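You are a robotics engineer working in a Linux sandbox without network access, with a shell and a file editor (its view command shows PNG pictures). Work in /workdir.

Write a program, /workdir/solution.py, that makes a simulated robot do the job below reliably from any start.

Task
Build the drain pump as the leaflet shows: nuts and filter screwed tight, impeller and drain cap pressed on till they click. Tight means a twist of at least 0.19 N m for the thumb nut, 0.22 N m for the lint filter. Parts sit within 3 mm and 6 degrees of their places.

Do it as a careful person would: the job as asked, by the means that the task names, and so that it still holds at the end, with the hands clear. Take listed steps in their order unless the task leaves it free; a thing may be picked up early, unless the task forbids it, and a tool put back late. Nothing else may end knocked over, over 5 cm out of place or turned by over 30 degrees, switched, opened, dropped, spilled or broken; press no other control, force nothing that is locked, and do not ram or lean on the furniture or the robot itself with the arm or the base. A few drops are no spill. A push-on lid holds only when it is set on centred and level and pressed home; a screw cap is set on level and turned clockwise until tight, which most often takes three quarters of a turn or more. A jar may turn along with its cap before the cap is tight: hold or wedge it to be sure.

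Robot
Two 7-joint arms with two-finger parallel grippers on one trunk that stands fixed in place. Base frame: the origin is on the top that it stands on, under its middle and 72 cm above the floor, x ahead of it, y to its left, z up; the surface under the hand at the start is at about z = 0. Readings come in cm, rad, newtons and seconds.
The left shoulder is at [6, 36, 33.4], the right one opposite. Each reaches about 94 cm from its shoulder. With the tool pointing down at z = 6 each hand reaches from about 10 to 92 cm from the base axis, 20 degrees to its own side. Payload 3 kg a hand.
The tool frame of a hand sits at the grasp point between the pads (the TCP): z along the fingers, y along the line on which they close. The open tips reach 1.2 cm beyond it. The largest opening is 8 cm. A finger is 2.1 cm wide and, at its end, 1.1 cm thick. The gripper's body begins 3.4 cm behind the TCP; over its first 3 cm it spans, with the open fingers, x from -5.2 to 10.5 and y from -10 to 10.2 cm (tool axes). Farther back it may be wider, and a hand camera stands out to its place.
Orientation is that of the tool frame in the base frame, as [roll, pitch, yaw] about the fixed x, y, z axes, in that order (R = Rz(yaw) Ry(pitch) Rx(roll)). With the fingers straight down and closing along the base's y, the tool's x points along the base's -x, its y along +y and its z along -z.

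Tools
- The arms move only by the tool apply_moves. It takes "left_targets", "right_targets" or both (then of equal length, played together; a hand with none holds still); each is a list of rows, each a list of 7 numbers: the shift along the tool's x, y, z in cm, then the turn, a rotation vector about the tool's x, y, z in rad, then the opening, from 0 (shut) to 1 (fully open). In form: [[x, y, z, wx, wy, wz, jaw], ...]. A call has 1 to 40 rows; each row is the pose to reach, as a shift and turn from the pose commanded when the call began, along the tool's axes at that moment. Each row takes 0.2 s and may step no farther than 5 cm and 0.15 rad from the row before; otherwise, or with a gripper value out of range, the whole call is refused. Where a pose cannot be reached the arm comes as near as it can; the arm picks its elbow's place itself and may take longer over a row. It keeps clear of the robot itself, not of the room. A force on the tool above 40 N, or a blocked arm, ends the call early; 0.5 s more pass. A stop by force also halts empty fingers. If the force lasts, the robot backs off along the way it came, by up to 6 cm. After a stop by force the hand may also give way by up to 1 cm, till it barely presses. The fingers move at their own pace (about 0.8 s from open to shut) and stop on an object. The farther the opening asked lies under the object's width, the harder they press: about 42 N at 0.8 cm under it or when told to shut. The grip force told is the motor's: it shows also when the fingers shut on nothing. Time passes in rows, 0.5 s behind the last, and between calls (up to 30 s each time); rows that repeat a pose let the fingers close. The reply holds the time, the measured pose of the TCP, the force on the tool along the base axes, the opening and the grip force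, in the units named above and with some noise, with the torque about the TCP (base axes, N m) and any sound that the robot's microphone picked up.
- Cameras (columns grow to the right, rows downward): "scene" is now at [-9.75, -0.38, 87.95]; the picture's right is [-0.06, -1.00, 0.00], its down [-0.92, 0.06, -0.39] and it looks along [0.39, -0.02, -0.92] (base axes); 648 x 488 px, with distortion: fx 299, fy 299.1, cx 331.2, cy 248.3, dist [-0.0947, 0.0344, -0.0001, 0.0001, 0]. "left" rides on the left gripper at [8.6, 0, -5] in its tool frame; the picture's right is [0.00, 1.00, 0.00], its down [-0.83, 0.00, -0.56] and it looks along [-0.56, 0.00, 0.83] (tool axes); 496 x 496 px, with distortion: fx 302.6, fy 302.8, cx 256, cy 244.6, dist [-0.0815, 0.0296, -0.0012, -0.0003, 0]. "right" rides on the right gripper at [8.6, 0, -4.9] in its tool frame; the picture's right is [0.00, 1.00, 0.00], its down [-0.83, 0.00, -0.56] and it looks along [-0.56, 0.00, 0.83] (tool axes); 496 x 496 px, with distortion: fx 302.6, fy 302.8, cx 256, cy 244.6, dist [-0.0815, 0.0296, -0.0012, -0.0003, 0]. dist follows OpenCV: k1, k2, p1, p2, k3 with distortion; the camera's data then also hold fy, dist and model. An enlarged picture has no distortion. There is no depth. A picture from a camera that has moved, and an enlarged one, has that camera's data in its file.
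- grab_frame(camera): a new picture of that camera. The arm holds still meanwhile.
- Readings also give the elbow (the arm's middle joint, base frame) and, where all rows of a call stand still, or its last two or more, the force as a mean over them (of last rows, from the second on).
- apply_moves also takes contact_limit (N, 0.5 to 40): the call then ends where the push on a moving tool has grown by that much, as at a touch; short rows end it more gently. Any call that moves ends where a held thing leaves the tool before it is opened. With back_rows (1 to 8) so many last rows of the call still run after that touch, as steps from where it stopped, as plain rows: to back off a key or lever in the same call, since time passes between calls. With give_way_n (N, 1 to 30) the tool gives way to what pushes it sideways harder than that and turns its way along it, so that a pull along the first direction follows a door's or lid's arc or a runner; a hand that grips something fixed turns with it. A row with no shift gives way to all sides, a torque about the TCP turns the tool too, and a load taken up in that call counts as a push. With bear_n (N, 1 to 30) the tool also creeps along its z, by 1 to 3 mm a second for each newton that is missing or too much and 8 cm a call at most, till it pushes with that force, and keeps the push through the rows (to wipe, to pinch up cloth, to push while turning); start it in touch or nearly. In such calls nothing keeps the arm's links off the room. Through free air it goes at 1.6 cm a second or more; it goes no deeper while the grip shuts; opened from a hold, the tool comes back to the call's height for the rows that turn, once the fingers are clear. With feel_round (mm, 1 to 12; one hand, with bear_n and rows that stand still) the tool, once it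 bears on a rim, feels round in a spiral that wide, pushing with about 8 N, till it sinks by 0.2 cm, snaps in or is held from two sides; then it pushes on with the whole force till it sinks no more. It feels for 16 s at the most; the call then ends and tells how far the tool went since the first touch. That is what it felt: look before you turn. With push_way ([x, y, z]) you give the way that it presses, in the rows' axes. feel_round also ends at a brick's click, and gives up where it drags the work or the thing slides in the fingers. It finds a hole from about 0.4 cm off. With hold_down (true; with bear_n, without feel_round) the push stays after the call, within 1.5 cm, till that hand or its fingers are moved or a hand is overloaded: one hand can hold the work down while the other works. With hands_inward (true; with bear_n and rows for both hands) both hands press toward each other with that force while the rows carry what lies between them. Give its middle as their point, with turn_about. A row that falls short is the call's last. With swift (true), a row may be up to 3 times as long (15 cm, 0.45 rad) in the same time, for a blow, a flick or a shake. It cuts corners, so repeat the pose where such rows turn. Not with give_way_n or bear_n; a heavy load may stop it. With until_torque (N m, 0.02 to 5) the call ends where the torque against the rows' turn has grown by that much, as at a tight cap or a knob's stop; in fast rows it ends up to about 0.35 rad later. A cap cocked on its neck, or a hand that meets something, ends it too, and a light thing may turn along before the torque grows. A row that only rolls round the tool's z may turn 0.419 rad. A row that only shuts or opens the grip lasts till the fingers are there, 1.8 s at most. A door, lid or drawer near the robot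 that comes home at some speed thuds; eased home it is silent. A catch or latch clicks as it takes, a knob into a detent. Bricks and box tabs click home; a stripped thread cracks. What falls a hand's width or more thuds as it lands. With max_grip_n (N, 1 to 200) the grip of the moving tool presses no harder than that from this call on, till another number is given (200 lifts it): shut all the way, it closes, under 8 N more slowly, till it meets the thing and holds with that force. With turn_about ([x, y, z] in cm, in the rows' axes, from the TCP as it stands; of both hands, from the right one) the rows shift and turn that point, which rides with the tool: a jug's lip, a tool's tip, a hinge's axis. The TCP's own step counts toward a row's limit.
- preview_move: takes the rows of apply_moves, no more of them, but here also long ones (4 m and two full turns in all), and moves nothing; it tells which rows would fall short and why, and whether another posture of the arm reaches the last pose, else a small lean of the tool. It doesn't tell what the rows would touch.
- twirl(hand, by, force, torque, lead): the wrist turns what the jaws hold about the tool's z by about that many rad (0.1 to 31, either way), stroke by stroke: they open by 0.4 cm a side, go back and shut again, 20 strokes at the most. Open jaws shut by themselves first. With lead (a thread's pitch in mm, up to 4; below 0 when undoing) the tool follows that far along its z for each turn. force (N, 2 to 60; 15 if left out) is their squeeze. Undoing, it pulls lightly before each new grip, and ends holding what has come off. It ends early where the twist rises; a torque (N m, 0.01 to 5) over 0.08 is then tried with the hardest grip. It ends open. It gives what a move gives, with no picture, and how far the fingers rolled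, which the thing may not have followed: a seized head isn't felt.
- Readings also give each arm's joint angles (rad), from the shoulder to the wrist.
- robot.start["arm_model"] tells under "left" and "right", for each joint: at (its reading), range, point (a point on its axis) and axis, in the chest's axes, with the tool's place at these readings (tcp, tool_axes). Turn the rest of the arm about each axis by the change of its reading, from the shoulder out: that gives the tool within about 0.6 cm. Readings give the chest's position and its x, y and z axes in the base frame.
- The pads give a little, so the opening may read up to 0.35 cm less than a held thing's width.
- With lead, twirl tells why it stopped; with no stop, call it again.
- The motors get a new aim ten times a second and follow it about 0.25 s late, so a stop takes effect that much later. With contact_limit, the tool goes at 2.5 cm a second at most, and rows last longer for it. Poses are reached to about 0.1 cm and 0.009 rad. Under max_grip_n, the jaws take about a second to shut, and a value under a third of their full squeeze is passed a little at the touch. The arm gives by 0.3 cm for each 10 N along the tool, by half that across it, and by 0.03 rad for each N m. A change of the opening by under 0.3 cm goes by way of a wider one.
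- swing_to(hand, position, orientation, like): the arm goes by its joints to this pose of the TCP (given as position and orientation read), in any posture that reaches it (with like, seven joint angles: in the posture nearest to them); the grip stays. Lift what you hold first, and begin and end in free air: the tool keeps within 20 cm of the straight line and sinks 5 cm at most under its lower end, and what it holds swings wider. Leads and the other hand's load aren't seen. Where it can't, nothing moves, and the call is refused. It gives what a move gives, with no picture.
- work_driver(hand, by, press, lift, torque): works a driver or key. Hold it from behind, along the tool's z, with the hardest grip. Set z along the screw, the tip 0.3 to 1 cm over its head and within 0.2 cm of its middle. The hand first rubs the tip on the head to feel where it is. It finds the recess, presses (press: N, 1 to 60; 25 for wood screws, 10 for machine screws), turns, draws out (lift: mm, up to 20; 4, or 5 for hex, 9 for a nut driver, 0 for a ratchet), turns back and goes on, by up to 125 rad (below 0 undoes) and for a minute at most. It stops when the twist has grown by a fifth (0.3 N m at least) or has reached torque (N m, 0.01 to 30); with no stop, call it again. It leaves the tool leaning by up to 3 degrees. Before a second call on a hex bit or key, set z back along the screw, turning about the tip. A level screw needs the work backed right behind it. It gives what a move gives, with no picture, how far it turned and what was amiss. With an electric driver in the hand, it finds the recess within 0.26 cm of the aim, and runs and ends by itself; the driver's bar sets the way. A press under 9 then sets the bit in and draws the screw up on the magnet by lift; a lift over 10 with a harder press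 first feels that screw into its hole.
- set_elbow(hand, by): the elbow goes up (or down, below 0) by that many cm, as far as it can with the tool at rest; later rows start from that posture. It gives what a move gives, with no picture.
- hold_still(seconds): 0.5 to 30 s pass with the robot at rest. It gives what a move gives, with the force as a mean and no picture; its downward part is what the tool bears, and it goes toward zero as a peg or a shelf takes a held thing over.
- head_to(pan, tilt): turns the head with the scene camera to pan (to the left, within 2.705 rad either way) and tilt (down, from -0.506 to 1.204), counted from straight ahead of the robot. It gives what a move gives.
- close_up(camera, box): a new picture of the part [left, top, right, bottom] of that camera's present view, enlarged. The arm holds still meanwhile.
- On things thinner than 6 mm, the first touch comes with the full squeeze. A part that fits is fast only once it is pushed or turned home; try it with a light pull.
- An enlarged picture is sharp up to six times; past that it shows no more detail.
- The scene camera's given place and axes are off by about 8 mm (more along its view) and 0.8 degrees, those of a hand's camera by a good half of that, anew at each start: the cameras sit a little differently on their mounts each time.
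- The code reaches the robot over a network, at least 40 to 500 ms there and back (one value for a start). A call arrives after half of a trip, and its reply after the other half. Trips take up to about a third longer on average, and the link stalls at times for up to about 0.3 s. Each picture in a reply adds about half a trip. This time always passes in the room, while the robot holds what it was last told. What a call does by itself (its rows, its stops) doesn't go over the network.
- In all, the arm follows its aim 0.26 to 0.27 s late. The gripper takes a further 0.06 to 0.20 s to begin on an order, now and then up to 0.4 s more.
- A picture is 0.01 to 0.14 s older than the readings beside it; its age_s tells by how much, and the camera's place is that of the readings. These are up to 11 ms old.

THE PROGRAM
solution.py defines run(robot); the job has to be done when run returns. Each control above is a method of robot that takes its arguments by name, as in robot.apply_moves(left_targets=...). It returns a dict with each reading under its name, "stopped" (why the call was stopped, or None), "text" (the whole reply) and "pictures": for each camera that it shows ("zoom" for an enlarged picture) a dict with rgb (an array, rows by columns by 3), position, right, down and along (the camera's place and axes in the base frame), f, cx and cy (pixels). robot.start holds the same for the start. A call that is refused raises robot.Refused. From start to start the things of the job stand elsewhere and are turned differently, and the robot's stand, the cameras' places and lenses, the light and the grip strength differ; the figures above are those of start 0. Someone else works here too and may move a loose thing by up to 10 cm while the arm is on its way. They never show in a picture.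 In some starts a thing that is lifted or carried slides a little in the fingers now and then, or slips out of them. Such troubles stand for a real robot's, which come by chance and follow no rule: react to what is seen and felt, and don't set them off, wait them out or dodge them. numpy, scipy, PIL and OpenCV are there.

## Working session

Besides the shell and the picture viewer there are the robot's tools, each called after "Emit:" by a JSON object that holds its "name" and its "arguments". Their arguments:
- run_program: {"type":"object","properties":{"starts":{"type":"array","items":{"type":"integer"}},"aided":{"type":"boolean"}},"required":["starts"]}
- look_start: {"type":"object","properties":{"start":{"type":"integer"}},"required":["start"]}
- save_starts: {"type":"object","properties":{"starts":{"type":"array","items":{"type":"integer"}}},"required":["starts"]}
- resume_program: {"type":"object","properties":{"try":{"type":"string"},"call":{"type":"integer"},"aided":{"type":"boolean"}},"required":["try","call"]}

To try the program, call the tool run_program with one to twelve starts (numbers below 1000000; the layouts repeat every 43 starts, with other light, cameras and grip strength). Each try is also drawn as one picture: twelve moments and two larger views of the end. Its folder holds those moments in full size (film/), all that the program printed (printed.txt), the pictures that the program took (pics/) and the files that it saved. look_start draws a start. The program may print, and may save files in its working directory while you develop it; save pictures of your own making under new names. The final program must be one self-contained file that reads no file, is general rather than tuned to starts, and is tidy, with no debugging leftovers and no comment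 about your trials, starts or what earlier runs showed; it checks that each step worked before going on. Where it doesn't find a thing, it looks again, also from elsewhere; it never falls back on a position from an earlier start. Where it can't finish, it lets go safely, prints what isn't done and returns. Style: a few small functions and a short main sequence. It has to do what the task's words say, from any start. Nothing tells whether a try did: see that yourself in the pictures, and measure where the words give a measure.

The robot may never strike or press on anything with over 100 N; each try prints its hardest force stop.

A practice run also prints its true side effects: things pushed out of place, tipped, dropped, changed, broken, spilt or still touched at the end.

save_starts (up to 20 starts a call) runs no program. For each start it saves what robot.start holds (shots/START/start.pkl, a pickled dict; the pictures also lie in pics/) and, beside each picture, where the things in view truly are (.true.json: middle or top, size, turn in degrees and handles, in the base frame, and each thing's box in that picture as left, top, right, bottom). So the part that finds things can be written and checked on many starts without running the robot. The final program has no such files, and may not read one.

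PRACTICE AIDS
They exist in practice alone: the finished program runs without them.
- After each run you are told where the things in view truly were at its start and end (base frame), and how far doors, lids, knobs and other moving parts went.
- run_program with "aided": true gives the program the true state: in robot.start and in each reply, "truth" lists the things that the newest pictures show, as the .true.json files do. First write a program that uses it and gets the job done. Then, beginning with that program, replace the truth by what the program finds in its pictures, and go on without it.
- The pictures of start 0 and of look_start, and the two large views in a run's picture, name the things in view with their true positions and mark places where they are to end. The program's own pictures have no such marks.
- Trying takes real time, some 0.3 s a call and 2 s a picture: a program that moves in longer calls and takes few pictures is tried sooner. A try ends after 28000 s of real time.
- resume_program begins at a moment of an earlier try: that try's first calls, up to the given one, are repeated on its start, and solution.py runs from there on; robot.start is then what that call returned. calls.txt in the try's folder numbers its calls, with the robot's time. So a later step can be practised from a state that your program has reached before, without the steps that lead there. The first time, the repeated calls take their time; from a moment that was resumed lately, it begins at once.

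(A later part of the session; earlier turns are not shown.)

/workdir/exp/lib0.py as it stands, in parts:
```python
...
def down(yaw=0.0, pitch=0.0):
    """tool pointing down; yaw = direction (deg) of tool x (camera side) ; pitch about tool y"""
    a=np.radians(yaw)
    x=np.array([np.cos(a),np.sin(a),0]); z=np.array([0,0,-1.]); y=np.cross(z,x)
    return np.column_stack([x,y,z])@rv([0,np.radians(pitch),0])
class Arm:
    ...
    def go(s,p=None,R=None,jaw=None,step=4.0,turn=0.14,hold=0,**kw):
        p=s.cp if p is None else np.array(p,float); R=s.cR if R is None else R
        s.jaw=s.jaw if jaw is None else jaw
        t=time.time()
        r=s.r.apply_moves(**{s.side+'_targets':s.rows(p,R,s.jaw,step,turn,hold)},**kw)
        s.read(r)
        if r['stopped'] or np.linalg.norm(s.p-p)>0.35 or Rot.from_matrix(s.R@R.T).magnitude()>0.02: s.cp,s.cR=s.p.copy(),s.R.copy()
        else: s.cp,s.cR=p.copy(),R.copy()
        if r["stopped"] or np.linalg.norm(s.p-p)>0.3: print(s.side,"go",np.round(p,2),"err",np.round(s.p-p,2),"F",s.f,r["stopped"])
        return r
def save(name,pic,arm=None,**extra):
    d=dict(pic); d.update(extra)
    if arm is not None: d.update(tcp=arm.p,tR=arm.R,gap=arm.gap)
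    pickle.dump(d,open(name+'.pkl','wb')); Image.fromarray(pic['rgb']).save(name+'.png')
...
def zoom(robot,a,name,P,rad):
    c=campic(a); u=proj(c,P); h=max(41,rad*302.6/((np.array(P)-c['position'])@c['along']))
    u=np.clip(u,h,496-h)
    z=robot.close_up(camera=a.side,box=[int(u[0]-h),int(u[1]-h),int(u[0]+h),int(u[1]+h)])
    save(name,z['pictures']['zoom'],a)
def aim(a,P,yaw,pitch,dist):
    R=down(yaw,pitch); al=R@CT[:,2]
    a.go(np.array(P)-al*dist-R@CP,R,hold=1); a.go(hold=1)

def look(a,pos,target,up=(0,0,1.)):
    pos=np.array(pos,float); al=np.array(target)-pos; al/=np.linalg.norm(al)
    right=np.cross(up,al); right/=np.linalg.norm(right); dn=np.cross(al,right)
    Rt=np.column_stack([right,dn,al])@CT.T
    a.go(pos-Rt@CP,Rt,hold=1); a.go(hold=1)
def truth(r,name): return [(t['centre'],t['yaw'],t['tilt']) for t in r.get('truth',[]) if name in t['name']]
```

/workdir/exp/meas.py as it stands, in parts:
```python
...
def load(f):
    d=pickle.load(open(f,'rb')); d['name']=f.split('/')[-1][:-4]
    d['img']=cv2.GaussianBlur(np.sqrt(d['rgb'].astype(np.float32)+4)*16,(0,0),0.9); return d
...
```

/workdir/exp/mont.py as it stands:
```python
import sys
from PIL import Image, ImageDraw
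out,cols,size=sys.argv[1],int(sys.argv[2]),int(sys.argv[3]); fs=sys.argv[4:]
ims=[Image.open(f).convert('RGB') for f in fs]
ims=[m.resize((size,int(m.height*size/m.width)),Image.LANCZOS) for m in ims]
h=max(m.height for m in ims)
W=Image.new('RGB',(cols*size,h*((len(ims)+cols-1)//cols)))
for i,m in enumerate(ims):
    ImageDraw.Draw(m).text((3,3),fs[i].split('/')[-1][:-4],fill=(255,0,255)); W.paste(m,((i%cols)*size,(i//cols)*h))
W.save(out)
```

View /workdir/pics/m.png

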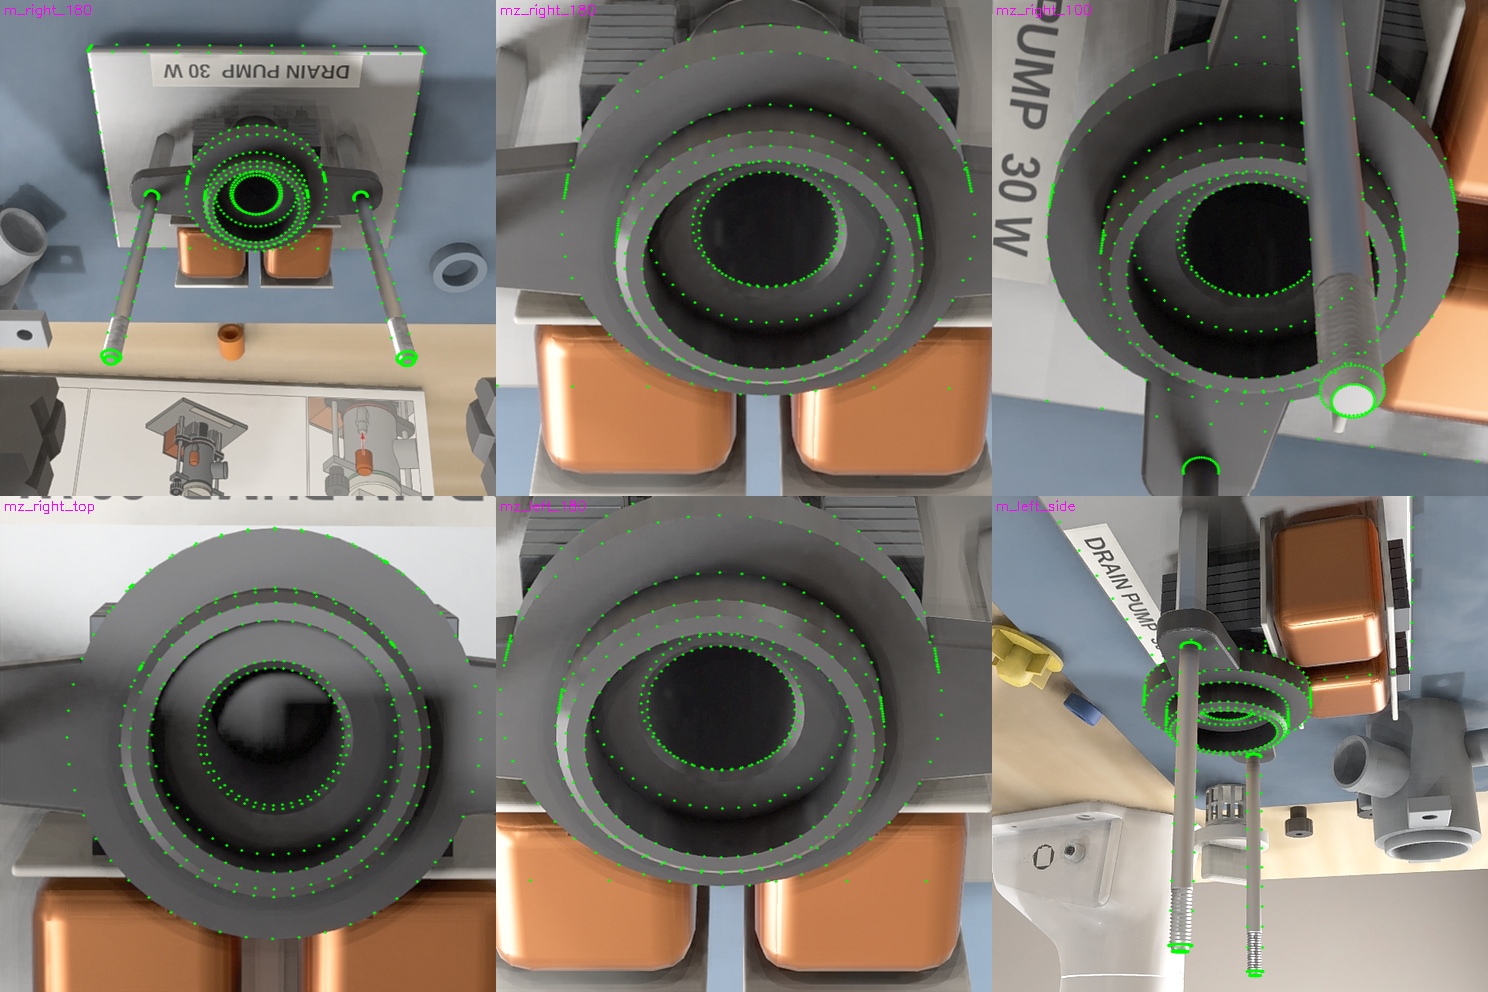

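```bash
cd /workdir
python3 - <<'E'
import pickle,numpy as np
from PIL import Image,ImageDraw
W=Image.new('RGB',(5*320,4*240))
for s in range(20):
    d=pickle.load(open(f'/workdir/shots/{s}/start.pkl','rb'))
    m=Image.fromarray(d['pictures']['scene']['rgb']).resize((320,240),Image.LANCZOS); ImageDraw.Draw(m).text((3,3),str(s),fill=(255,0,255))
    W.paste(m,((s%5)*320,(s//5)*240))
    p=d['pictures']
    print(s,d['left_position'],d['right_position'],d['head pan, tilt'],p['scene']['position'],p['scene']['f'],p['left']['f'],p['left']['rgb'].shape[:2],d['chest position'],d['arm_model']['left']['point'][0])
W.save('/workdir/pics/m.png')
E
```

```text
0 [55.5, 7.42, 36.8] [47.16, -35.96, 37.02] [-0.061, 1.166] [-9.75 -0.38 87.95] 299.0 302.6 (496, 496) [-0.0, 0.0, 33.42] [6.0, 36.0, 0.0]
1 [47.36, 29.66, 30.38] [48.81, -19.7, 29.78] [0.072, 1.115] [-9.35  0.48 88.28] 267.4 302.6 (496, 496) [0.01, -0.01, 33.41] [6.0, 36.0, 0.0]
2 [45.78, 50.51, 37.64] [48.49, 1.53, 35.28] [0.11, 1.103] [-9.28  0.75 88.36] 265.5 302.6 (496, 496) [-0.0, -0.0, 33.38] [6.0, 36.0, 0.0]
3 [59.49, 23.04, 27.85] [54.57, -35.57, 32.08] [-0.26, 1.148] [-9.82 -1.65 88.05] 279.7 302.6 (496, 496) [-0.01, 0.0, 33.42] [6.0, 36.0, 0.0]
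4 [57.41, 22.99, 36.67] [50.36, -30.44, 33.08] [-0.003, 1.141] [-9.540e+00 -2.000e-02  8.811e+01] 311.8 302.6 (496, 496) [0.02, 0.01, 33.38] [6.0, 36.0, 0.0]
5 [47.66, 22.73, 36.49] [52.25, -15.09, 29.32] [0.012, 1.122] [-9.380e+00  8.000e-02  8.823e+01] 357.4 302.6 (496, 496) [0.0, -0.01, 33.39] [6.0, 36.0, 0.0]
6 [51.9, 27.07, 35.26] [62.6, -17.83, 27.92] [-0.098, 1.134] [-9.52 -0.63 88.15] 289.9 302.6 (496, 496) [-0.01, -0.01, 33.4] [6.0, 36.0, 0.0]
7 [55.35, 8.25, 33.7] [58.09, -30.77, 26.64] [-0.115, 1.11] [-9.34 -0.78 88.31] 302.3 302.6 (496, 496) [0.0, -0.0, 33.39] [6.0, 36.0, 0.0]
8 [58.15, 17.66, 31.74] [52.07, -19.34, 28.3] [-0.222, 1.112] [-9.46 -1.48 88.31] 264.6 302.6 (496, 496) [0.0, 0.0, 33.41] [6.0, 36.0, 0.0]
9 [61.93, 27.24, 31.74] [59.69, -31.95, 31.8] [-0.389, 1.201] [-10.48  -2.27  87.74] 313.4 302.6 (496, 496) [-0.0, -0.02, 33.39] [6.0, 36.0, 0.0]
10 [55.82, -4.28, 32.99] [57.31, -36.01, 32.94] [-0.298, 1.107] [-9.56 -1.97 88.33] 304.1 302.6 (496, 496) [0.01, -0.01, 33.38] [6.0, 36.0, 0.0]
11 [58.12, 35.78, 29.94] [52.58, -21.01, 31.19] [0.059, 1.091] [-9.16  0.41 88.44] 361.4 302.6 (496, 496) [-0.01, 0.0, 33.4] [6.0, 36.0, 0.0]
12 [48.81, 48.68, 35.72] [59.68, -2.57, 28.11] [0.204, 1.108] [-9.41  1.36 88.33] 324.2 302.6 (496, 496) [-0.0, 0.01, 33.42] [6.0, 36.0, 0.0]
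13 [66.29, 15.87, 29.48] [45.66, -32.42, 36.63] [0.005, 1.096] [-9.190e+00  4.000e-02  8.841e+01] 356.3 302.6 (496, 496) [-0.01, 0.01, 33.39] [6.0, 36.0, 0.0]
14 [52.74, 23.01, 30.24] [58.71, -27.91, 27.2] [-0.049, 1.127] [-9.44 -0.32 88.2 ] 364.5 302.6 (496, 496) [0.0, 0.01, 33.41] [6.0, 36.0, 0.0]
15 [63.73, 28.21, 37.51] [54.61, -16.89, 27.51] [0.077, 1.134] [-9.5   0.5  88.16] 267.5 302.6 (496, 496) [0.0, 0.01, 33.39] [6.0, 36.0, 0.0]
16 [51.71, 35.42, 26.65] [65.57, -24.07, 26.81] [0.19, 1.126] [-9.53  1.25 88.21] 322.1 302.6 (496, 496) [0.0, 0.01, 33.41] [6.0, 36.0, 0.0]
17 [46.51, 28.07, 34.76] [54.75, -17.27, 28.76] [-0.084, 1.073] [-9.03 -0.58 88.57] 269.1 302.6 (496, 496) [-0.01, -0.01, 33.4] [6.0, 36.0, 0.0]
18 [53.3, 17.12, 32.68] [51.4, -27.52, 33.37] [0.14, 1.145] [-9.63  0.9  88.09] 317.5 302.6 (496, 496) [0.01, -0.01, 33.4] [6.0, 36.0, 0.0]
19 [52.4, 45.89, 36.65] [60.37, -13.9, 27.99] [0.204, 1.145] [-9.7   1.3  88.09] 297.0 302.6 (496, 496) [-0.0, -0.0, 33.39] [6.0, 36.0, 0.0]
```

View /workdir/pics/m.png

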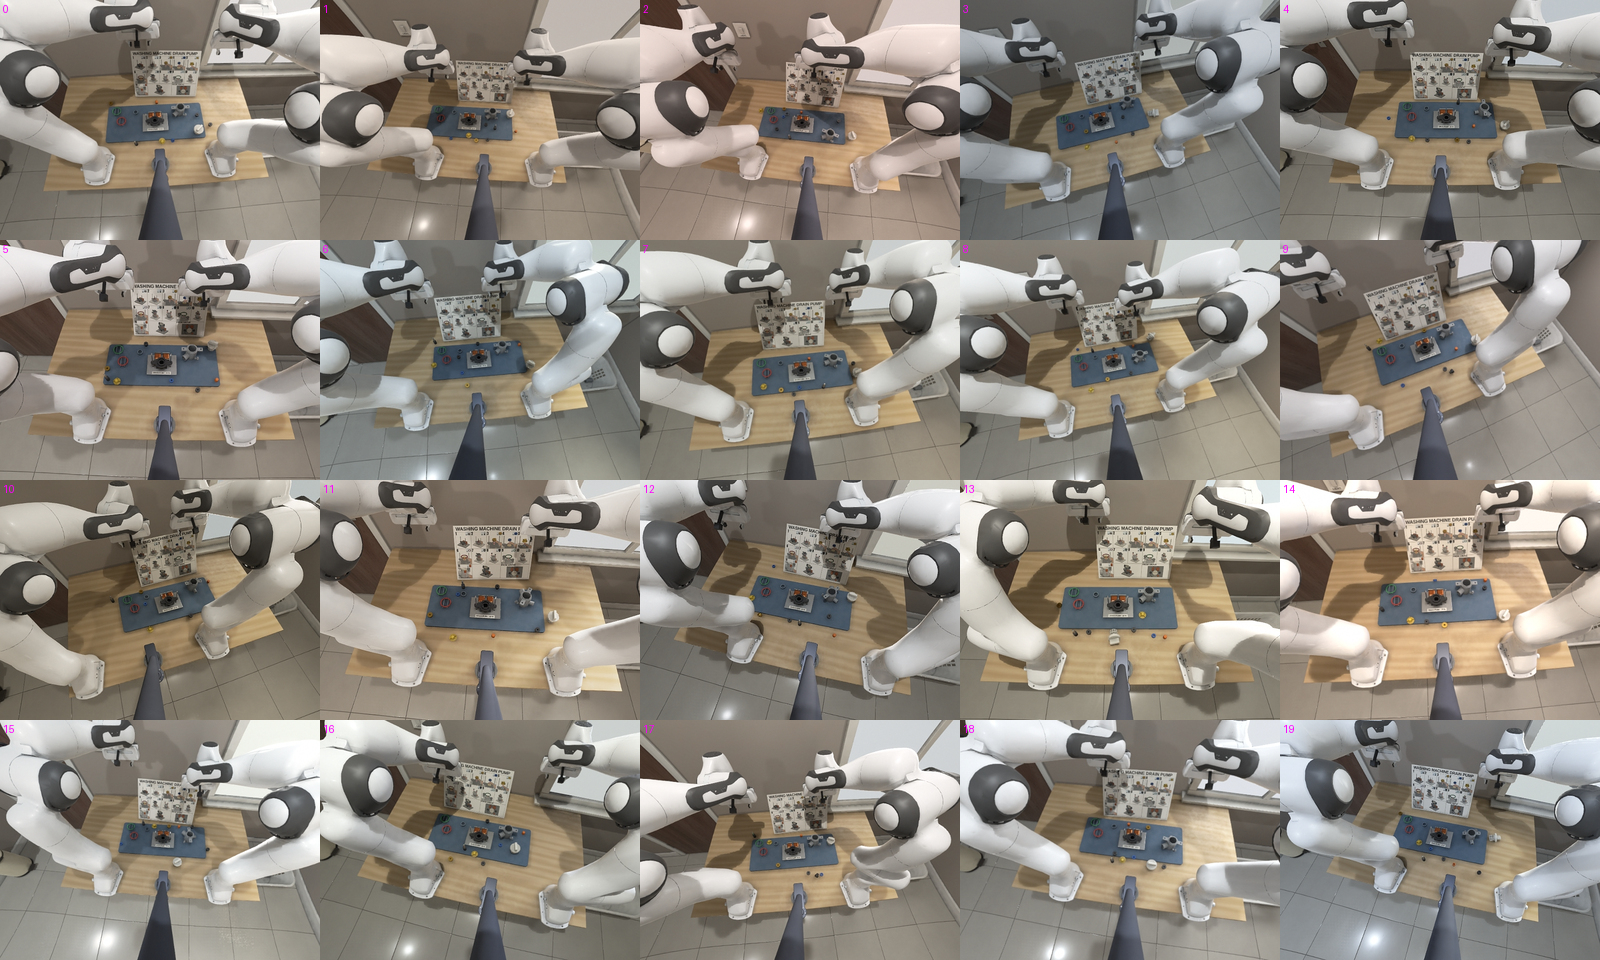

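```bash
cd /workdir; cat >> exp/lib0.py <<'E'
def fine(a,p,R=None,**kw):
    a.go(p,R,hold=1,**kw); R=a.cR.copy(); p=np.array(p,float)
    a.go(a.cp+(p-a.p),(R@a.R.T)@a.cR,hold=1)
def tr(robot,name):
    r=robot.grab_frame(camera='scene'); return truth(r,name)
E
cat > exp/e4.py <<'E'
def run(robot):
    L,R=Arm(robot,'left'),Arm(robot,'right')
    T={t['name']:np.array(t['centre']) for t in robot.start['truth']}
    M=np.array([30.5,2,7.5])
    L.go([40,50,40],down(180)); R.go([40,-40,40],down(180))
    for a,yaws in((L,[180,240,110]),(R,[250,180,140])):
        for y in yaws:
            aim(a,M,y,0,26); zoom(robot,a,f'm_{a.side}_{y}',M+[0,0,3],9)
        a.go(a.cp+[0,0,4]); a.go(None,down(180))
        aim(a,M,180,25,24); zoom(robot,a,f'm_{a.side}_top',M+[0,0,3],9)
        a.go(a.cp+[0,0,8])
        if a is L: L.go([40,50,40],down(180))
    def pick(P,z,w,yaw=180):
        R.go([*R.cp[:2],26]); R.go([*P[:2],26],down(yaw),jaw=min(1,(w+1.6)/8)); fine(R,[*P[:2],z+3])
        R.go(R.cp-[0,0,3],step=1,contact_limit=10); R.go(jaw=0,hold=3); print('gap',R.gap,R.p)
        R.go([*R.cp[:2],26])
    def show(n,c,rad):
        R.go([35,-3,30],down(270)); look(L,[35,19,30-c],[35,-3,30-c])
        zoom(robot,R,n+'_own',R.p+R.R@[0,0,c],rad)
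        zoom(robot,L,n+'_side',R.p+R.R@[0,0,c],rad)
        R.go([38,-3,33],down(270,-45)); zoom(robot,L,n+'_under',R.p+R.R@[0,0,c],rad)
        R.go([35,-3,30],down(270)); L.go([40,50,40],down(180))
    def put(P,z0,z1,w,yaw=234,lim=6):
        R.go([*P[:2],26],down(yaw)); fine(R,[*P[:2],z0])
        r=R.go(R.cp-[0,0,z0-z1],step=.4,contact_limit=lim,hold=2); print('put',R.p,R.f,r['stopped'],[l for l in r['text'].split('\n') if 'sound' in l or 'click' in l])
    def rel(name,w):
        R.go(jaw=(w+.6)/8,hold=3); R.go([*R.cp[:2],26]); zoom(robot,R,'after_'+name,M+[0,0,2],4); print(name,truth(robot.close_up(camera='scene',box=[280,200,380,280]),name))
    pick(T['magnet rotor'],7.4,.8); show('rotor',2.9,4.5); put(M,16,8.5,.8); rel('rotor',.8)
    pick(T['brass bearing'],2.6,2.8); show('bearing',.8,2); put(M,13,8,2.8); rel('bearing',2.8)
    pick(T['shaft seal'],2.3,2.2); show('seal',.8,2); put(M,13,8,2.2); rel('shaft',2.2)
    pick(T['impeller'],2.3,3.8); show('imp',.4,2.7); put(M,13,8,3.8,lim=25); rel('impeller',3.8)
    pick(T['red housing seal'],2.5,5.8); show('red',.5,3.6); put(M,13,8,5.8); rel('red',5.8)
E
cat exp/lib0.py exp/e4.py > solution.py
```

```text
(no output)
```

Emit:
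{"name": "run_program", "arguments": {"starts": [15], "aided": true}}

```text
start 15: the program ran to its end; ended at 227 s after 153 calls; force stops 1, the hardest at 63 N; side effects: none; picture: runs/008_start15/film.png
truly, at the start (base frame, cm): magnet rotor middle [43.8, 17.7, 4.5], turned -155.0 degrees; brass bearing middle [43.2, -1.8, 1.8], turned -40.0 degrees; shaft seal middle [26.4, 31.7, 1.5], turned -160.0 degrees; red housing seal middle [33.5, 23.5, 2.0], turned -90.0 degrees; pump housing middle [33.8, -16.3, 5.1], turned -174.0 degrees; green filter seal middle [40.9, 27.0, 2.0], turned -90.0 degrees; thumb nut middle [43.6, -19.2, 2.2], turned 91.0 degrees; thumb nut middle [26.5, -30.2, 1.2], turned 0.0 degrees; impeller middle [43.0, 9.4, 2.0], turned -8.0 degrees; lint filter middle [15.2, -8.5, 3.6], turned 126.0 degrees; drain cap middle [43.5, -9.3, 2.0], turned -139.0 degrees; pump leaflet middle [57.8, 1.0, 13.3], turned -94.0 degrees; pump motor middle [31.7, 2.0, 8.7], turned -90.0 degrees; blue work board middle [32.5, 2.0, 1.0], turned -90.0 degrees
truly, at the end (base frame, cm): magnet rotor middle [43.9, 17.8, 4.5], turned -147.0 degrees; brass bearing middle [30.5, 2.0, 7.4], turned 14.0 degrees; shaft seal middle [26.4, 31.7, 1.5], turned -161.0 degrees; red housing seal middle [35.7, -5.4, 2.2], turned 8.0 degrees; pump housing middle [33.8, -16.3, 5.1], turned -174.0 degrees; green filter seal middle [40.9, 27.0, 2.0], turned -90.0 degrees; thumb nut middle [43.6, -19.2, 2.2], turned 90.0 degrees; thumb nut middle [26.5, -30.2, 1.2], turned 0.0 degrees; impeller middle [43.0, 9.4, 2.0], turned -8.0 degrees; lint filter middle [15.2, -8.5, 3.6], turned 126.0 degrees; drain cap middle [43.5, -9.3, 2.0],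 turned -139.0 degrees; pump motor middle [31.7, 2.0, 8.7], turned -90.0 degrees; blue work board middle [32.5, 2.0, 1.0], turned -90.0 degrees; pump leaflet middle [57.8, 1.0, 13.3], turned -94.0 degrees
ng as the tool got []
bearing [([30.5, 2.0, 7.4], 14.0, 0)]
right go [26.4 31.7  5.3] err [-0.07  0.04  3.36] F [ 0.1 -0.5  0.4] None
right go [26.4 31.7  5.3] err [-0.05  0.03  3.38] F [0.2 0.4 0.4] None
right go [26.35 31.73  5.68] err [-0.01  0.    3.  ] F [-0.2  0.   1.1] None
gap 0.02 [26.34 31.73  8.67]
right go [30.64  2.04  8.06] err [ 0.07 -0.02  4.02] F [ 1.   0.1 -0.1] stopped in row 4 (right hand): the force on the tool changed by as much as was asked; the commanded pose now lies on the row's line, as far along as the tool got
put [30.71  2.02 12.08] [ 1.   0.1 -0.1] stopped in row 4 (right hand): the force on the tool changed by as much as was asked; the commanded pose now lies on the row's line, as far along as the tool got []
shaft [([26.4, 31.7, 1.5], -161.0, 0)]
right go [43.04  9.53  2.29] err [0.11 0.12 2.69] F [ 0.2 -0.2  2.1] stopped in row 2 (right hand): the force on the tool changed by as much as was asked; the commanded pose now lies on the row's line, as far along as the tool got
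gap 0.0 [43.1   9.56  5.01]
right go [43.15  9.65 26.  ] err [ 0.05  0.41 -0.03] F [ 0.7 -1.1 -0.4] None
right go [30.5  2.  26. ] err [-0.02 -0.31  0.1 ] F [ 0.4 -0.8  0.2] None
right go [30.5   2.06  8.  ] err [-0.11 -0.02  3.33] F [ 1.2 -1.2  2.4] stopped in row 8 (right hand): the force on the tool changed by as much as was asked; the commanded pose now lies on the row's line, as far along as the tool got
put [30.39  2.04 11.33] [ 1.2 -1.2  2.4] stopped in row 8 (right hand): the force on the tool changed by as much as was asked; the commanded pose now lies on the row's line, as far along as the tool got []
impeller [([43.0, 9.4, 2.0], -8.0, 0)]
gap 5.67 [33.33 23.65  2.4 ]
right go [33.46 23.73 26.  ] err [ 0.05 -0.14 -0.27] F [-0.8 -0.6 -0.7] None
left go [40. 50. 40.] err [0.44 0.12 0.17] F [ 0.9 -0.5 -0.8] None
right go [30.5  2.  26. ] err [-0.02  0.   -0.14] F [ 0.2 -0.1  0.5] stopped in row 5 (right hand): the held thing left the tool; the commanded pose is now the measured one
right go [30.54  1.97  7.93] err [ 0.01 -0.06  3.96] F [ 0.1 -0.7  0. ] stopped in row 5 (right hand): the force on the tool changed by as much as was asked; the commanded pose now lies on the row's line, as far along as the tool got
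put [30.55  1.91 11.89] [ 0.1 -0.7  0. ] stopped in row 5 (right hand): the force on the tool changed by as much as was asked; the commanded pose now lies on the row's line, as far along as the tool got []
red [([35.7, -5.4, 2.2], 8.0, 20)]
```

```bash
cd /workdir; d=runs/008_start15; cut -c1-230 $d/printed.txt | head -14; python3 exp/mont.py pics/m.png 4 372 $d/bearing_own.png $d/bearing_side.png $d/bearing_under.png $d/after_bearing.png $d/red_own.png $d/red_side.png $d/red_under.png $d/m_right_250.png
```

```text
left go [24.5   2.   24.01] err [-0.08  0.3  -0.08] F [0.5 0.  0.6] None
right go [43.8 17.7 10.4] err [-0.14  0.07 -0.3 ] F [-0.3 -0.7  0.8] None
gap 0.69 [43.89 17.59  7.51]
right go [35. -3. 30.] err [ 9.02 20.46 -4.09] F [ 0.4 -0.8  0. ] stopped in row 2 (right hand): the held thing left the tool; the commanded pose is now the measured one
left go [35.   10.03 31.41] err [ 2.22 15.08  2.9 ] F [-0.7 -0.3 -0.5] stopped in row 10 (left hand): the force on the tool passed its limit at 63 N (the readings are from after the stop) (hand on the other arm); the commanded pos
right go [38. -3. 33.] err [ 0.8  -1.51 -0.79] F [0.8 0.5 0.2] None
right go [30.35  1.91  8.71] err [ 0.11 -0.09  2.98] F [ 0.2 -1.3  0.3] stopped in row 13 (right hand): the force on the tool changed by as much as was asked; the commanded pose now lies on the row's line, as far along as the tool
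put [30.46  1.82 11.69] [ 0.2 -1.3  0.3] stopped in row 13 (right hand): the force on the tool changed by as much as was asked; the commanded pose now lies on the row's line, as far along as the tool got []
right go [30.46  1.82 26.  ] err [-0.08 -0.09  0.39] F [ 0.4  0.3 -1. ] None
rotor [([43.9, 17.8, 4.5], -147.0, 0)]
right go [43.2 -1.8 26. ] err [ 0.13  0.17 -0.35] F [ 1.1 -0.5  0.1] None
gap 2.65 [43.13 -1.88  2.6 ]
left go [35.   10.03 33.51] err [-0.36 -0.16  0.06] F [ 0.  -0.3 -0.7] None
right go [30.58  2.2   8.1 ] err [-0.02 -0.06  3.78] F [-4.1 -5.4  5.9] stopped in row 5 (right hand): the force on the tool changed by as much as was asked; the commanded pose now lies on the row's line, as far along as the tool 
```

View /workdir/pics/m.png

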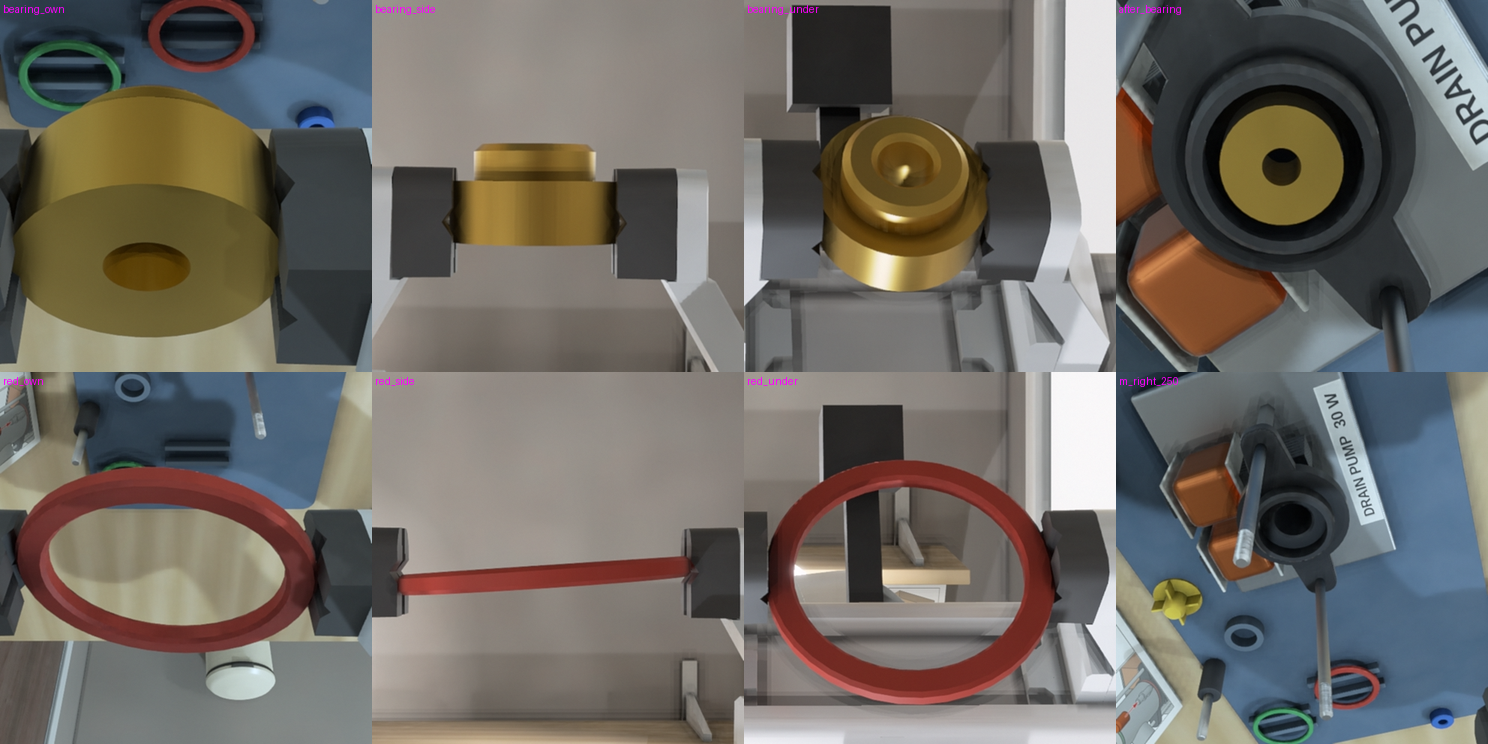

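```bash
cd /workdir
cat > exp/e5.py <<'E'
def run(robot):
    L,R=Arm(robot,'left'),Arm(robot,'right')
    L.go([40,55,40],down(180)); R.go([40,-40,40],down(180))
    out=[]
    def probe(rod,a,b,yaw=270):
        Rm=down(yaw); rod=np.array(rod)
        p0=rod-Rm@np.array(a); p1=rod-Rm@np.array(b)
        R.go([*R.cp[:2],max(R.cp[2],20)],jaw=.1); R.go([*p0[:2],20],Rm); R.go(p0,hold=1,step=2)
        r=R.go(p1,step=.25,contact_limit=2.5)
        out.append(f"{a}->{np.round(R.R.T@(rod-R.p),2)} F{np.round(R.R.T@R.f,1)} {bool(r['stopped'])}")
        R.go(p0)
    A=[30.5,-2.6,16.3];B=[30.5,6.6,16.3]
    for z in(-4,-5.5,-7): probe(A,[-5,6,z],[-1,6,z])
    probe(A,[-5,3.2,-6],[-1,3.2,-6])
    probe(A,[-4.5,5,-6],[-4.5,0,-6]); probe(A,[-4.5,-5,-6],[-4.5,0,-6])
    probe(A,[-7,0,-6],[-3,0,-6]); probe(A,[-4.3,0,-2],[-4.3,0,-7])
    for z in(-4,-7): probe(B,[5,6,z],[1,6,z])
    probe(B,[5,3,-7],[1,3,-7])
    probe(B,[4.6,0,-3],[4.6,0,-8]); probe(B,[8.8,0,-1.5],[8.8,0,-6]); probe(B,[8.8,4,-6],[8.8,0,-6])
    print('\n'.join(out))
E
sed -i 's/^        if r\["stopped"\] or np.linalg.norm(s.p-p)>0.3: print/        if np.linalg.norm(s.p-p)>0.6 and not r["stopped"]: print/' exp/lib0.py
cat exp/lib0.py exp/e5.py > solution.py
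```

```text
(no output)
```

Emit:
{"name": "run_program", "arguments": {"starts": [15]}}

```text
start 15: the program ran to its end; ended at 103 s after 72 calls; force stops 8, the hardest at 40 N; side effects: none; picture: runs/009_start15/film.png
truly, at the start (base frame, cm): magnet rotor middle [43.8, 17.7, 4.5], turned -155.0 degrees; brass bearing middle [43.2, -1.8, 1.8], turned -40.0 degrees; shaft seal middle [26.4, 31.7, 1.5], turned -160.0 degrees; red housing seal middle [33.5, 23.5, 2.0], turned -90.0 degrees; pump housing middle [33.8, -16.3, 5.1], turned -174.0 degrees; green filter seal middle [40.9, 27.0, 2.0], turned -90.0 degrees; thumb nut middle [43.6, -19.2, 2.2], turned 91.0 degrees; thumb nut middle [26.5, -30.2, 1.2], turned 0.0 degrees; impeller middle [43.0, 9.4, 2.0], turned -8.0 degrees; lint filter middle [15.2, -8.5, 3.6], turned 126.0 degrees; drain cap middle [43.5, -9.3, 2.0], turned -139.0 degrees; pump leaflet middle [57.8, 1.0, 13.3], turned -94.0 degrees; pump motor middle [31.7, 2.0, 8.7], turned -90.0 degrees; blue work board middle [32.5, 2.0, 1.0], turned -90.0 degrees
truly, at the end (base frame, cm): magnet rotor middle [43.8, 17.7, 4.5], turned -155.0 degrees; brass bearing middle [43.2, -1.8, 1.8], turned -40.0 degrees; shaft seal middle [26.4, 31.7, 1.5], turned -160.0 degrees; red housing seal middle [33.5, 23.5, 2.0], turned -90.0 degrees; pump housing middle [33.8, -16.3, 5.1], turned -174.0 degrees; green filter seal middle [40.9, 27.0, 2.0], turned -90.0 degrees; thumb nut middle [43.6, -19.2, 2.2], turned 91.0 degrees; thumb nut middle [26.5, -30.2, 1.2], turned 0.0 degrees; impeller middle [43.0, 9.4, 2.0], turned -8.0 degrees; lint filter middle [15.2, -8.5, 3.6], turned 126.0 degrees; drain cap middle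 [43.5, -9.3, 2.0], turned -140.0 degrees; pump motor middle [31.7, 2.0, 8.7], turned -90.0 degrees; blue work board middle [32.5, 2.0, 1.0], turned -90.0 degrees; pump leaflet middle [57.8, 1.0, 13.3], turned -94.0 degrees
[-5, 6, -4]->[-4.34  5.97 -4.11] F[1.3 0.6 0.1] True
[-5, 6, -5.5]->[-4.91  6.09 -4.83] F[-0.1 -0.  -0.5] True
[-5, 6, -7]->[-5.1   5.85 -5.07] F[ 1.3 -0.6 -0.4] True
[-5, 3.2, -6]->[-5.06  3.27 -5.94] F[ 0.4 -0.  -0.3] True
[-4.5, 5, -6]->[-4.55  4.68 -4.44] F[ 1.3  0.9 -2.2] True
[-4.5, -5, -6]->[-4.4  -1.89 -5.71] F[ 0.4  0.7 -0.9] True
[-7, 0, -6]->[-5.5   0.11 -6.13] F[ 0.8  0.5 -0.6] True
[-4.3, 0, -2]->[-4.33  0.17 -4.48] F[-0.2  0.2 -0.6] True
[5, 6, -4]->[ 4.41  6.04 -4.44] F[-1.9 -0.9 -1.7] True
[5, 6, -7]->[ 5.44  5.98 -6.4 ] F[-0.5  0.1 -0.6] True
[5, 3, -7]->[ 4.91  2.98 -6.21] F[-1.   0.1 -0.8] True
[4.6, 0, -3]->[ 4.6   0.06 -7.43] F[-1.3 -0.3 -0.1] True
[8.8, 0, -1.5]->[ 8.83  0.04 -5.21] F[ 0.6 -0.3 -0.9] True
[8.8, 4, -6]->[ 8.76  1.46 -6.02] F[-0.7 -0.   0.1] True
```

```bash
cd /workdir; d=runs/009_start15; head -24 $d/calls.txt | cut -c1-200; python3 - <<'E'
from PIL import Image
import glob
fs=sorted(glob.glob('/workdir/runs/009_start15/film/*.png'))
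W=Image.new('RGB',(1500,750))
for i,f in enumerate(fs[1:9]):
    m=Image.open(f); W.paste(m.crop((250,150,450,350)).resize((375,375),Image.LANCZOS),((i%4)*375,(i//4)*375))
W.save('/workdir/pics/m.png'); print(fs,m.size)
E
```

```text
1 3.2 s apply_moves
2 5.5 s apply_moves
3 7.1 s apply_moves
4 10.3 s apply_moves
5 11.9 s apply_moves
6 13.4 s apply_moves
7 14.2 s apply_moves
8 15.2 s apply_moves
9 16.0 s apply_moves
10 17.9 s apply_moves
11 18.9 s apply_moves
12 19.7 s apply_moves
13 20.9 s apply_moves
14 21.7 s apply_moves
15 23.6 s apply_moves
16 24.6 s apply_moves
17 25.5 s apply_moves
18 26.7 s apply_moves
19 27.5 s apply_moves
20 29.4 s apply_moves
21 30.4 s apply_moves
22 31.2 s apply_moves
23 32.5 s apply_moves
24 33.3 s apply_moves
['/workdir/runs/009_start15/film/00_0s.png', '/workdir/runs/009_start15/film/01_12s.png', '/workdir/runs/009_start15/film/02_18s.png', '/workdir/runs/009_start15/film/03_29s.png', '/workdir/runs/009_start15/film/04_41s.png', '/workdir/runs/009_start15/film/05_47s.png', '/workdir/runs/009_start15/film/06_59s.png', '/workdir/runs/009_start15/film/07_64s.png', '/workdir/runs/009_start15/film/08_77s.png', '/workdir/runs/009_start15/film/09_88s.png', '/workdir/runs/009_start15/film/10_95s.png', '/workdir/runs/009_start15/film/11_103s.png'] (640, 400)
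```

View /workdir/pics/m.png

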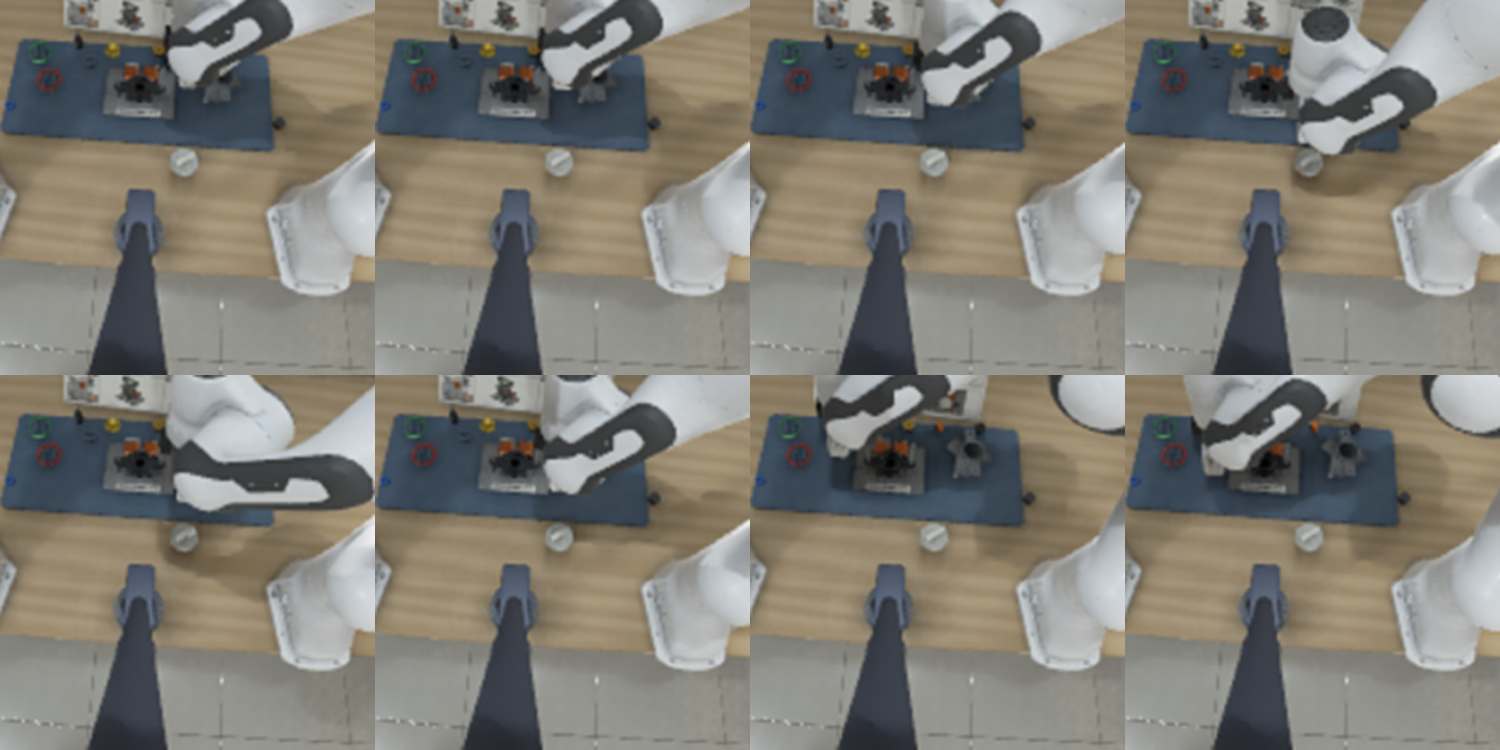

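```bash
cd /workdir; cat > exp/e6.py <<'E'
def run(robot):
    L,R=Arm(robot,'left'),Arm(robot,'right')
    L.go([40,55,40],down(180)); R.go([40,-40,40],down(180))
    def probe(rod,x,y,yaw=270):
        Rm=down(yaw); rod=np.array(rod)
        R.go(rod-Rm@[x,y,-2.3],Rm,hold=1,jaw=.1)
        r=R.go(rod-Rm@[x,y,-7],step=.3,contact_limit=2.5)
        q=R.R.T@(rod-R.p)
        R.go(rod-Rm@[x,y,-2.3])
        return f"({q[0]:.1f},{q[1]:.1f}):{q[2]:.1f}{'' if r['stopped'] else '+'}"
    A=[30.5,-2.6,16.3];B=[30.5,6.6,16.3]
    R.go([30,-8,22],down(270))
    for y in(-7,-3,3,7):
        print(' '.join(probe(A,x,y) for x in(-2,-3,-3.8,-4.6,-5.4)))
    R.go([30,-8,22]); R.go([30,10,22])
    for y in(-4,0,4):
        print(' '.join(probe(B,x,y) for x in(3,3.8,4.6,5.4)))
E
cat exp/lib0.py exp/e6.py > solution.py
```

```text
(no output)
```

Emit:
{"name": "run_program", "arguments": {"starts": [15]}}

```text
start 15: the program ran to its end; ended at 159 s after 101 calls; force stops 0; side effects: none; picture: runs/010_start15/film.png
truly, at the start (base frame, cm): magnet rotor middle [43.8, 17.7, 4.5], turned -155.0 degrees; brass bearing middle [43.2, -1.8, 1.8], turned -40.0 degrees; shaft seal middle [26.4, 31.7, 1.5], turned -160.0 degrees; red housing seal middle [33.5, 23.5, 2.0], turned -90.0 degrees; pump housing middle [33.8, -16.3, 5.1], turned -174.0 degrees; green filter seal middle [40.9, 27.0, 2.0], turned -90.0 degrees; thumb nut middle [43.6, -19.2, 2.2], turned 91.0 degrees; thumb nut middle [26.5, -30.2, 1.2], turned 0.0 degrees; impeller middle [43.0, 9.4, 2.0], turned -8.0 degrees; lint filter middle [15.2, -8.5, 3.6], turned 126.0 degrees; drain cap middle [43.5, -9.3, 2.0], turned -139.0 degrees; pump leaflet middle [57.8, 1.0, 13.3], turned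 -94.0 degrees; pump motor middle [31.7, 2.0, 8.7], turned -90.0 degrees; blue work board middle [32.5, 2.0, 1.0], turned -90.0 degrees
truly, at the end (base frame, cm): magnet rotor middle [43.8, 17.7, 4.5], turned -155.0 degrees; brass bearing middle [43.2, -1.8, 1.8], turned -40.0 degrees; shaft seal middle [26.4, 31.7, 1.5], turned -161.0 degrees; red housing seal middle [33.5, 23.5, 2.0], turned -90.0 degrees; pump housing middle [33.8, -16.3, 5.1], turned -174.0 degrees; green filter seal middle [40.9, 27.0, 2.0], turned -90.0 degrees; thumb nut middle [43.6, -19.2, 2.2], turned 90.0 degrees; thumb nut middle [26.5, -30.2, 1.2], turned 0.0 degrees; impeller middle [43.0, 9.4, 2.0], turned -8.0 degrees; lint filter middle [15.2, -8.5, 3.6], turned 126.0 degrees; drain cap middle [43.5, -9.3, 2.0], turned -140.0 degrees; pump motor middle [31.7, 2.0, 8.7], turned -90.0 degrees; blue work board middle [32.5, 2.0, 1.0], turned -90.0 degrees; pump leaflet middle [57.8, 1.0, 13.3], turned -94.0 degrees
(-2.0,-7.0):-3.4 (-3.0,-7.0):-3.4 (-3.7,-7.0):-4.7 (-4.6,-7.0):-5.8 (-5.4,-6.9):-7.0+
(-2.0,-3.0):-3.4 (-3.0,-2.9):-3.4 (-3.9,-3.0):-5.3 (-4.5,-3.0):-6.3 (-5.3,-3.1):-6.9+
(-2.0,3.0):-3.2 (-3.0,3.0):-3.4 (-3.9,3.0):-4.5 (-4.6,3.1):-5.3 (-5.3,3.1):-6.8
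(-2.0,6.9):-2.7 (-3.1,7.0):-3.3 (-3.7,7.0):-3.7 (-4.6,7.0):-4.7 (-5.4,7.1):-6.3
(3.1,-4.0):-3.4 (3.8,-4.1):-4.6 (4.6,-3.9):-5.7 (5.3,-4.1):-7.0+
(2.9,0.0):-3.4 (3.8,-0.0):-6.5 (4.6,-0.1):-7.1+ (5.4,-0.1):-7.1+
(2.9,3.9):-3.4 (3.8,4.0):-4.0 (4.6,4.0):-5.1 (5.4,4.0):-6.9+
```

```bash
cd /workdir
cat > exp/e7.py <<'E'
def run(robot):
    L,R=Arm(robot,'left'),Arm(robot,'right')
    L.go([40,55,40],down(180)); R.go([40,-40,40],down(180))
    def probe(a,rod,x,y,yaw=270,z0=-1.8):
        Rm=down(yaw); rod=np.array(rod)
        a.go(rod-Rm@[x,y,z0],Rm,hold=1,jaw=.1)
        r=a.go(rod-Rm@[x,y,-7.6],step=.3,contact_limit=2.5)
        q=a.R.T@(rod-a.p)
        a.go(rod-Rm@[x,y,z0])
        return f"[{q[0]:.2f},{q[1]:.2f},{q[2]:.2f},{1 if r['stopped'] else 0}],"
    A=[30.5,-2.6,16.3];B=[30.5,6.6,16.3]
    R.go([30,-8,22],down(270))
    print(''.join(probe(R,A,x,y) for x,y in[(-4.1,2.1),(-3.9,2.45),(-4.1,-2.1),(-3.9,-2.45),(-3.6,2.1),(-3.6,-2.1),(-3.3,-2.1),(-4.6,5.5),(-4.6,-5.5),(-4,9),(-4,-9),(-2,9),(0,9),(0,11),(0,-9),(0,-10.5),(0,5.5),(0,-5.5)]))
    R.go([30,-8,22]); R.go([30,10,22])
    print(''.join(probe(R,B,x,y) for x,y in[(4.1,2.1),(4.1,-2.1),(3.6,1.2),(3.6,-1.2),(4.2,1.2),(3.5,0),(6,0),(7.2,0),(8,0),(9.6,0),(10.4,0),(4.6,5.5)]))
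    R.go([30,10,30]); R.go([40,-50,40],down(180))
    L.go([30,12,24],down(90))
    print(''.join(probe(L,B,x,y,90) for x,y in[(-4.1,2.1),(-4.1,-2.1),(-4.6,5.5),(-4.6,-5.5),(-2,7),(-2,-7)]))
E
cat exp/lib0.py exp/e7.py > solution.py
```

```text
(no output)
```

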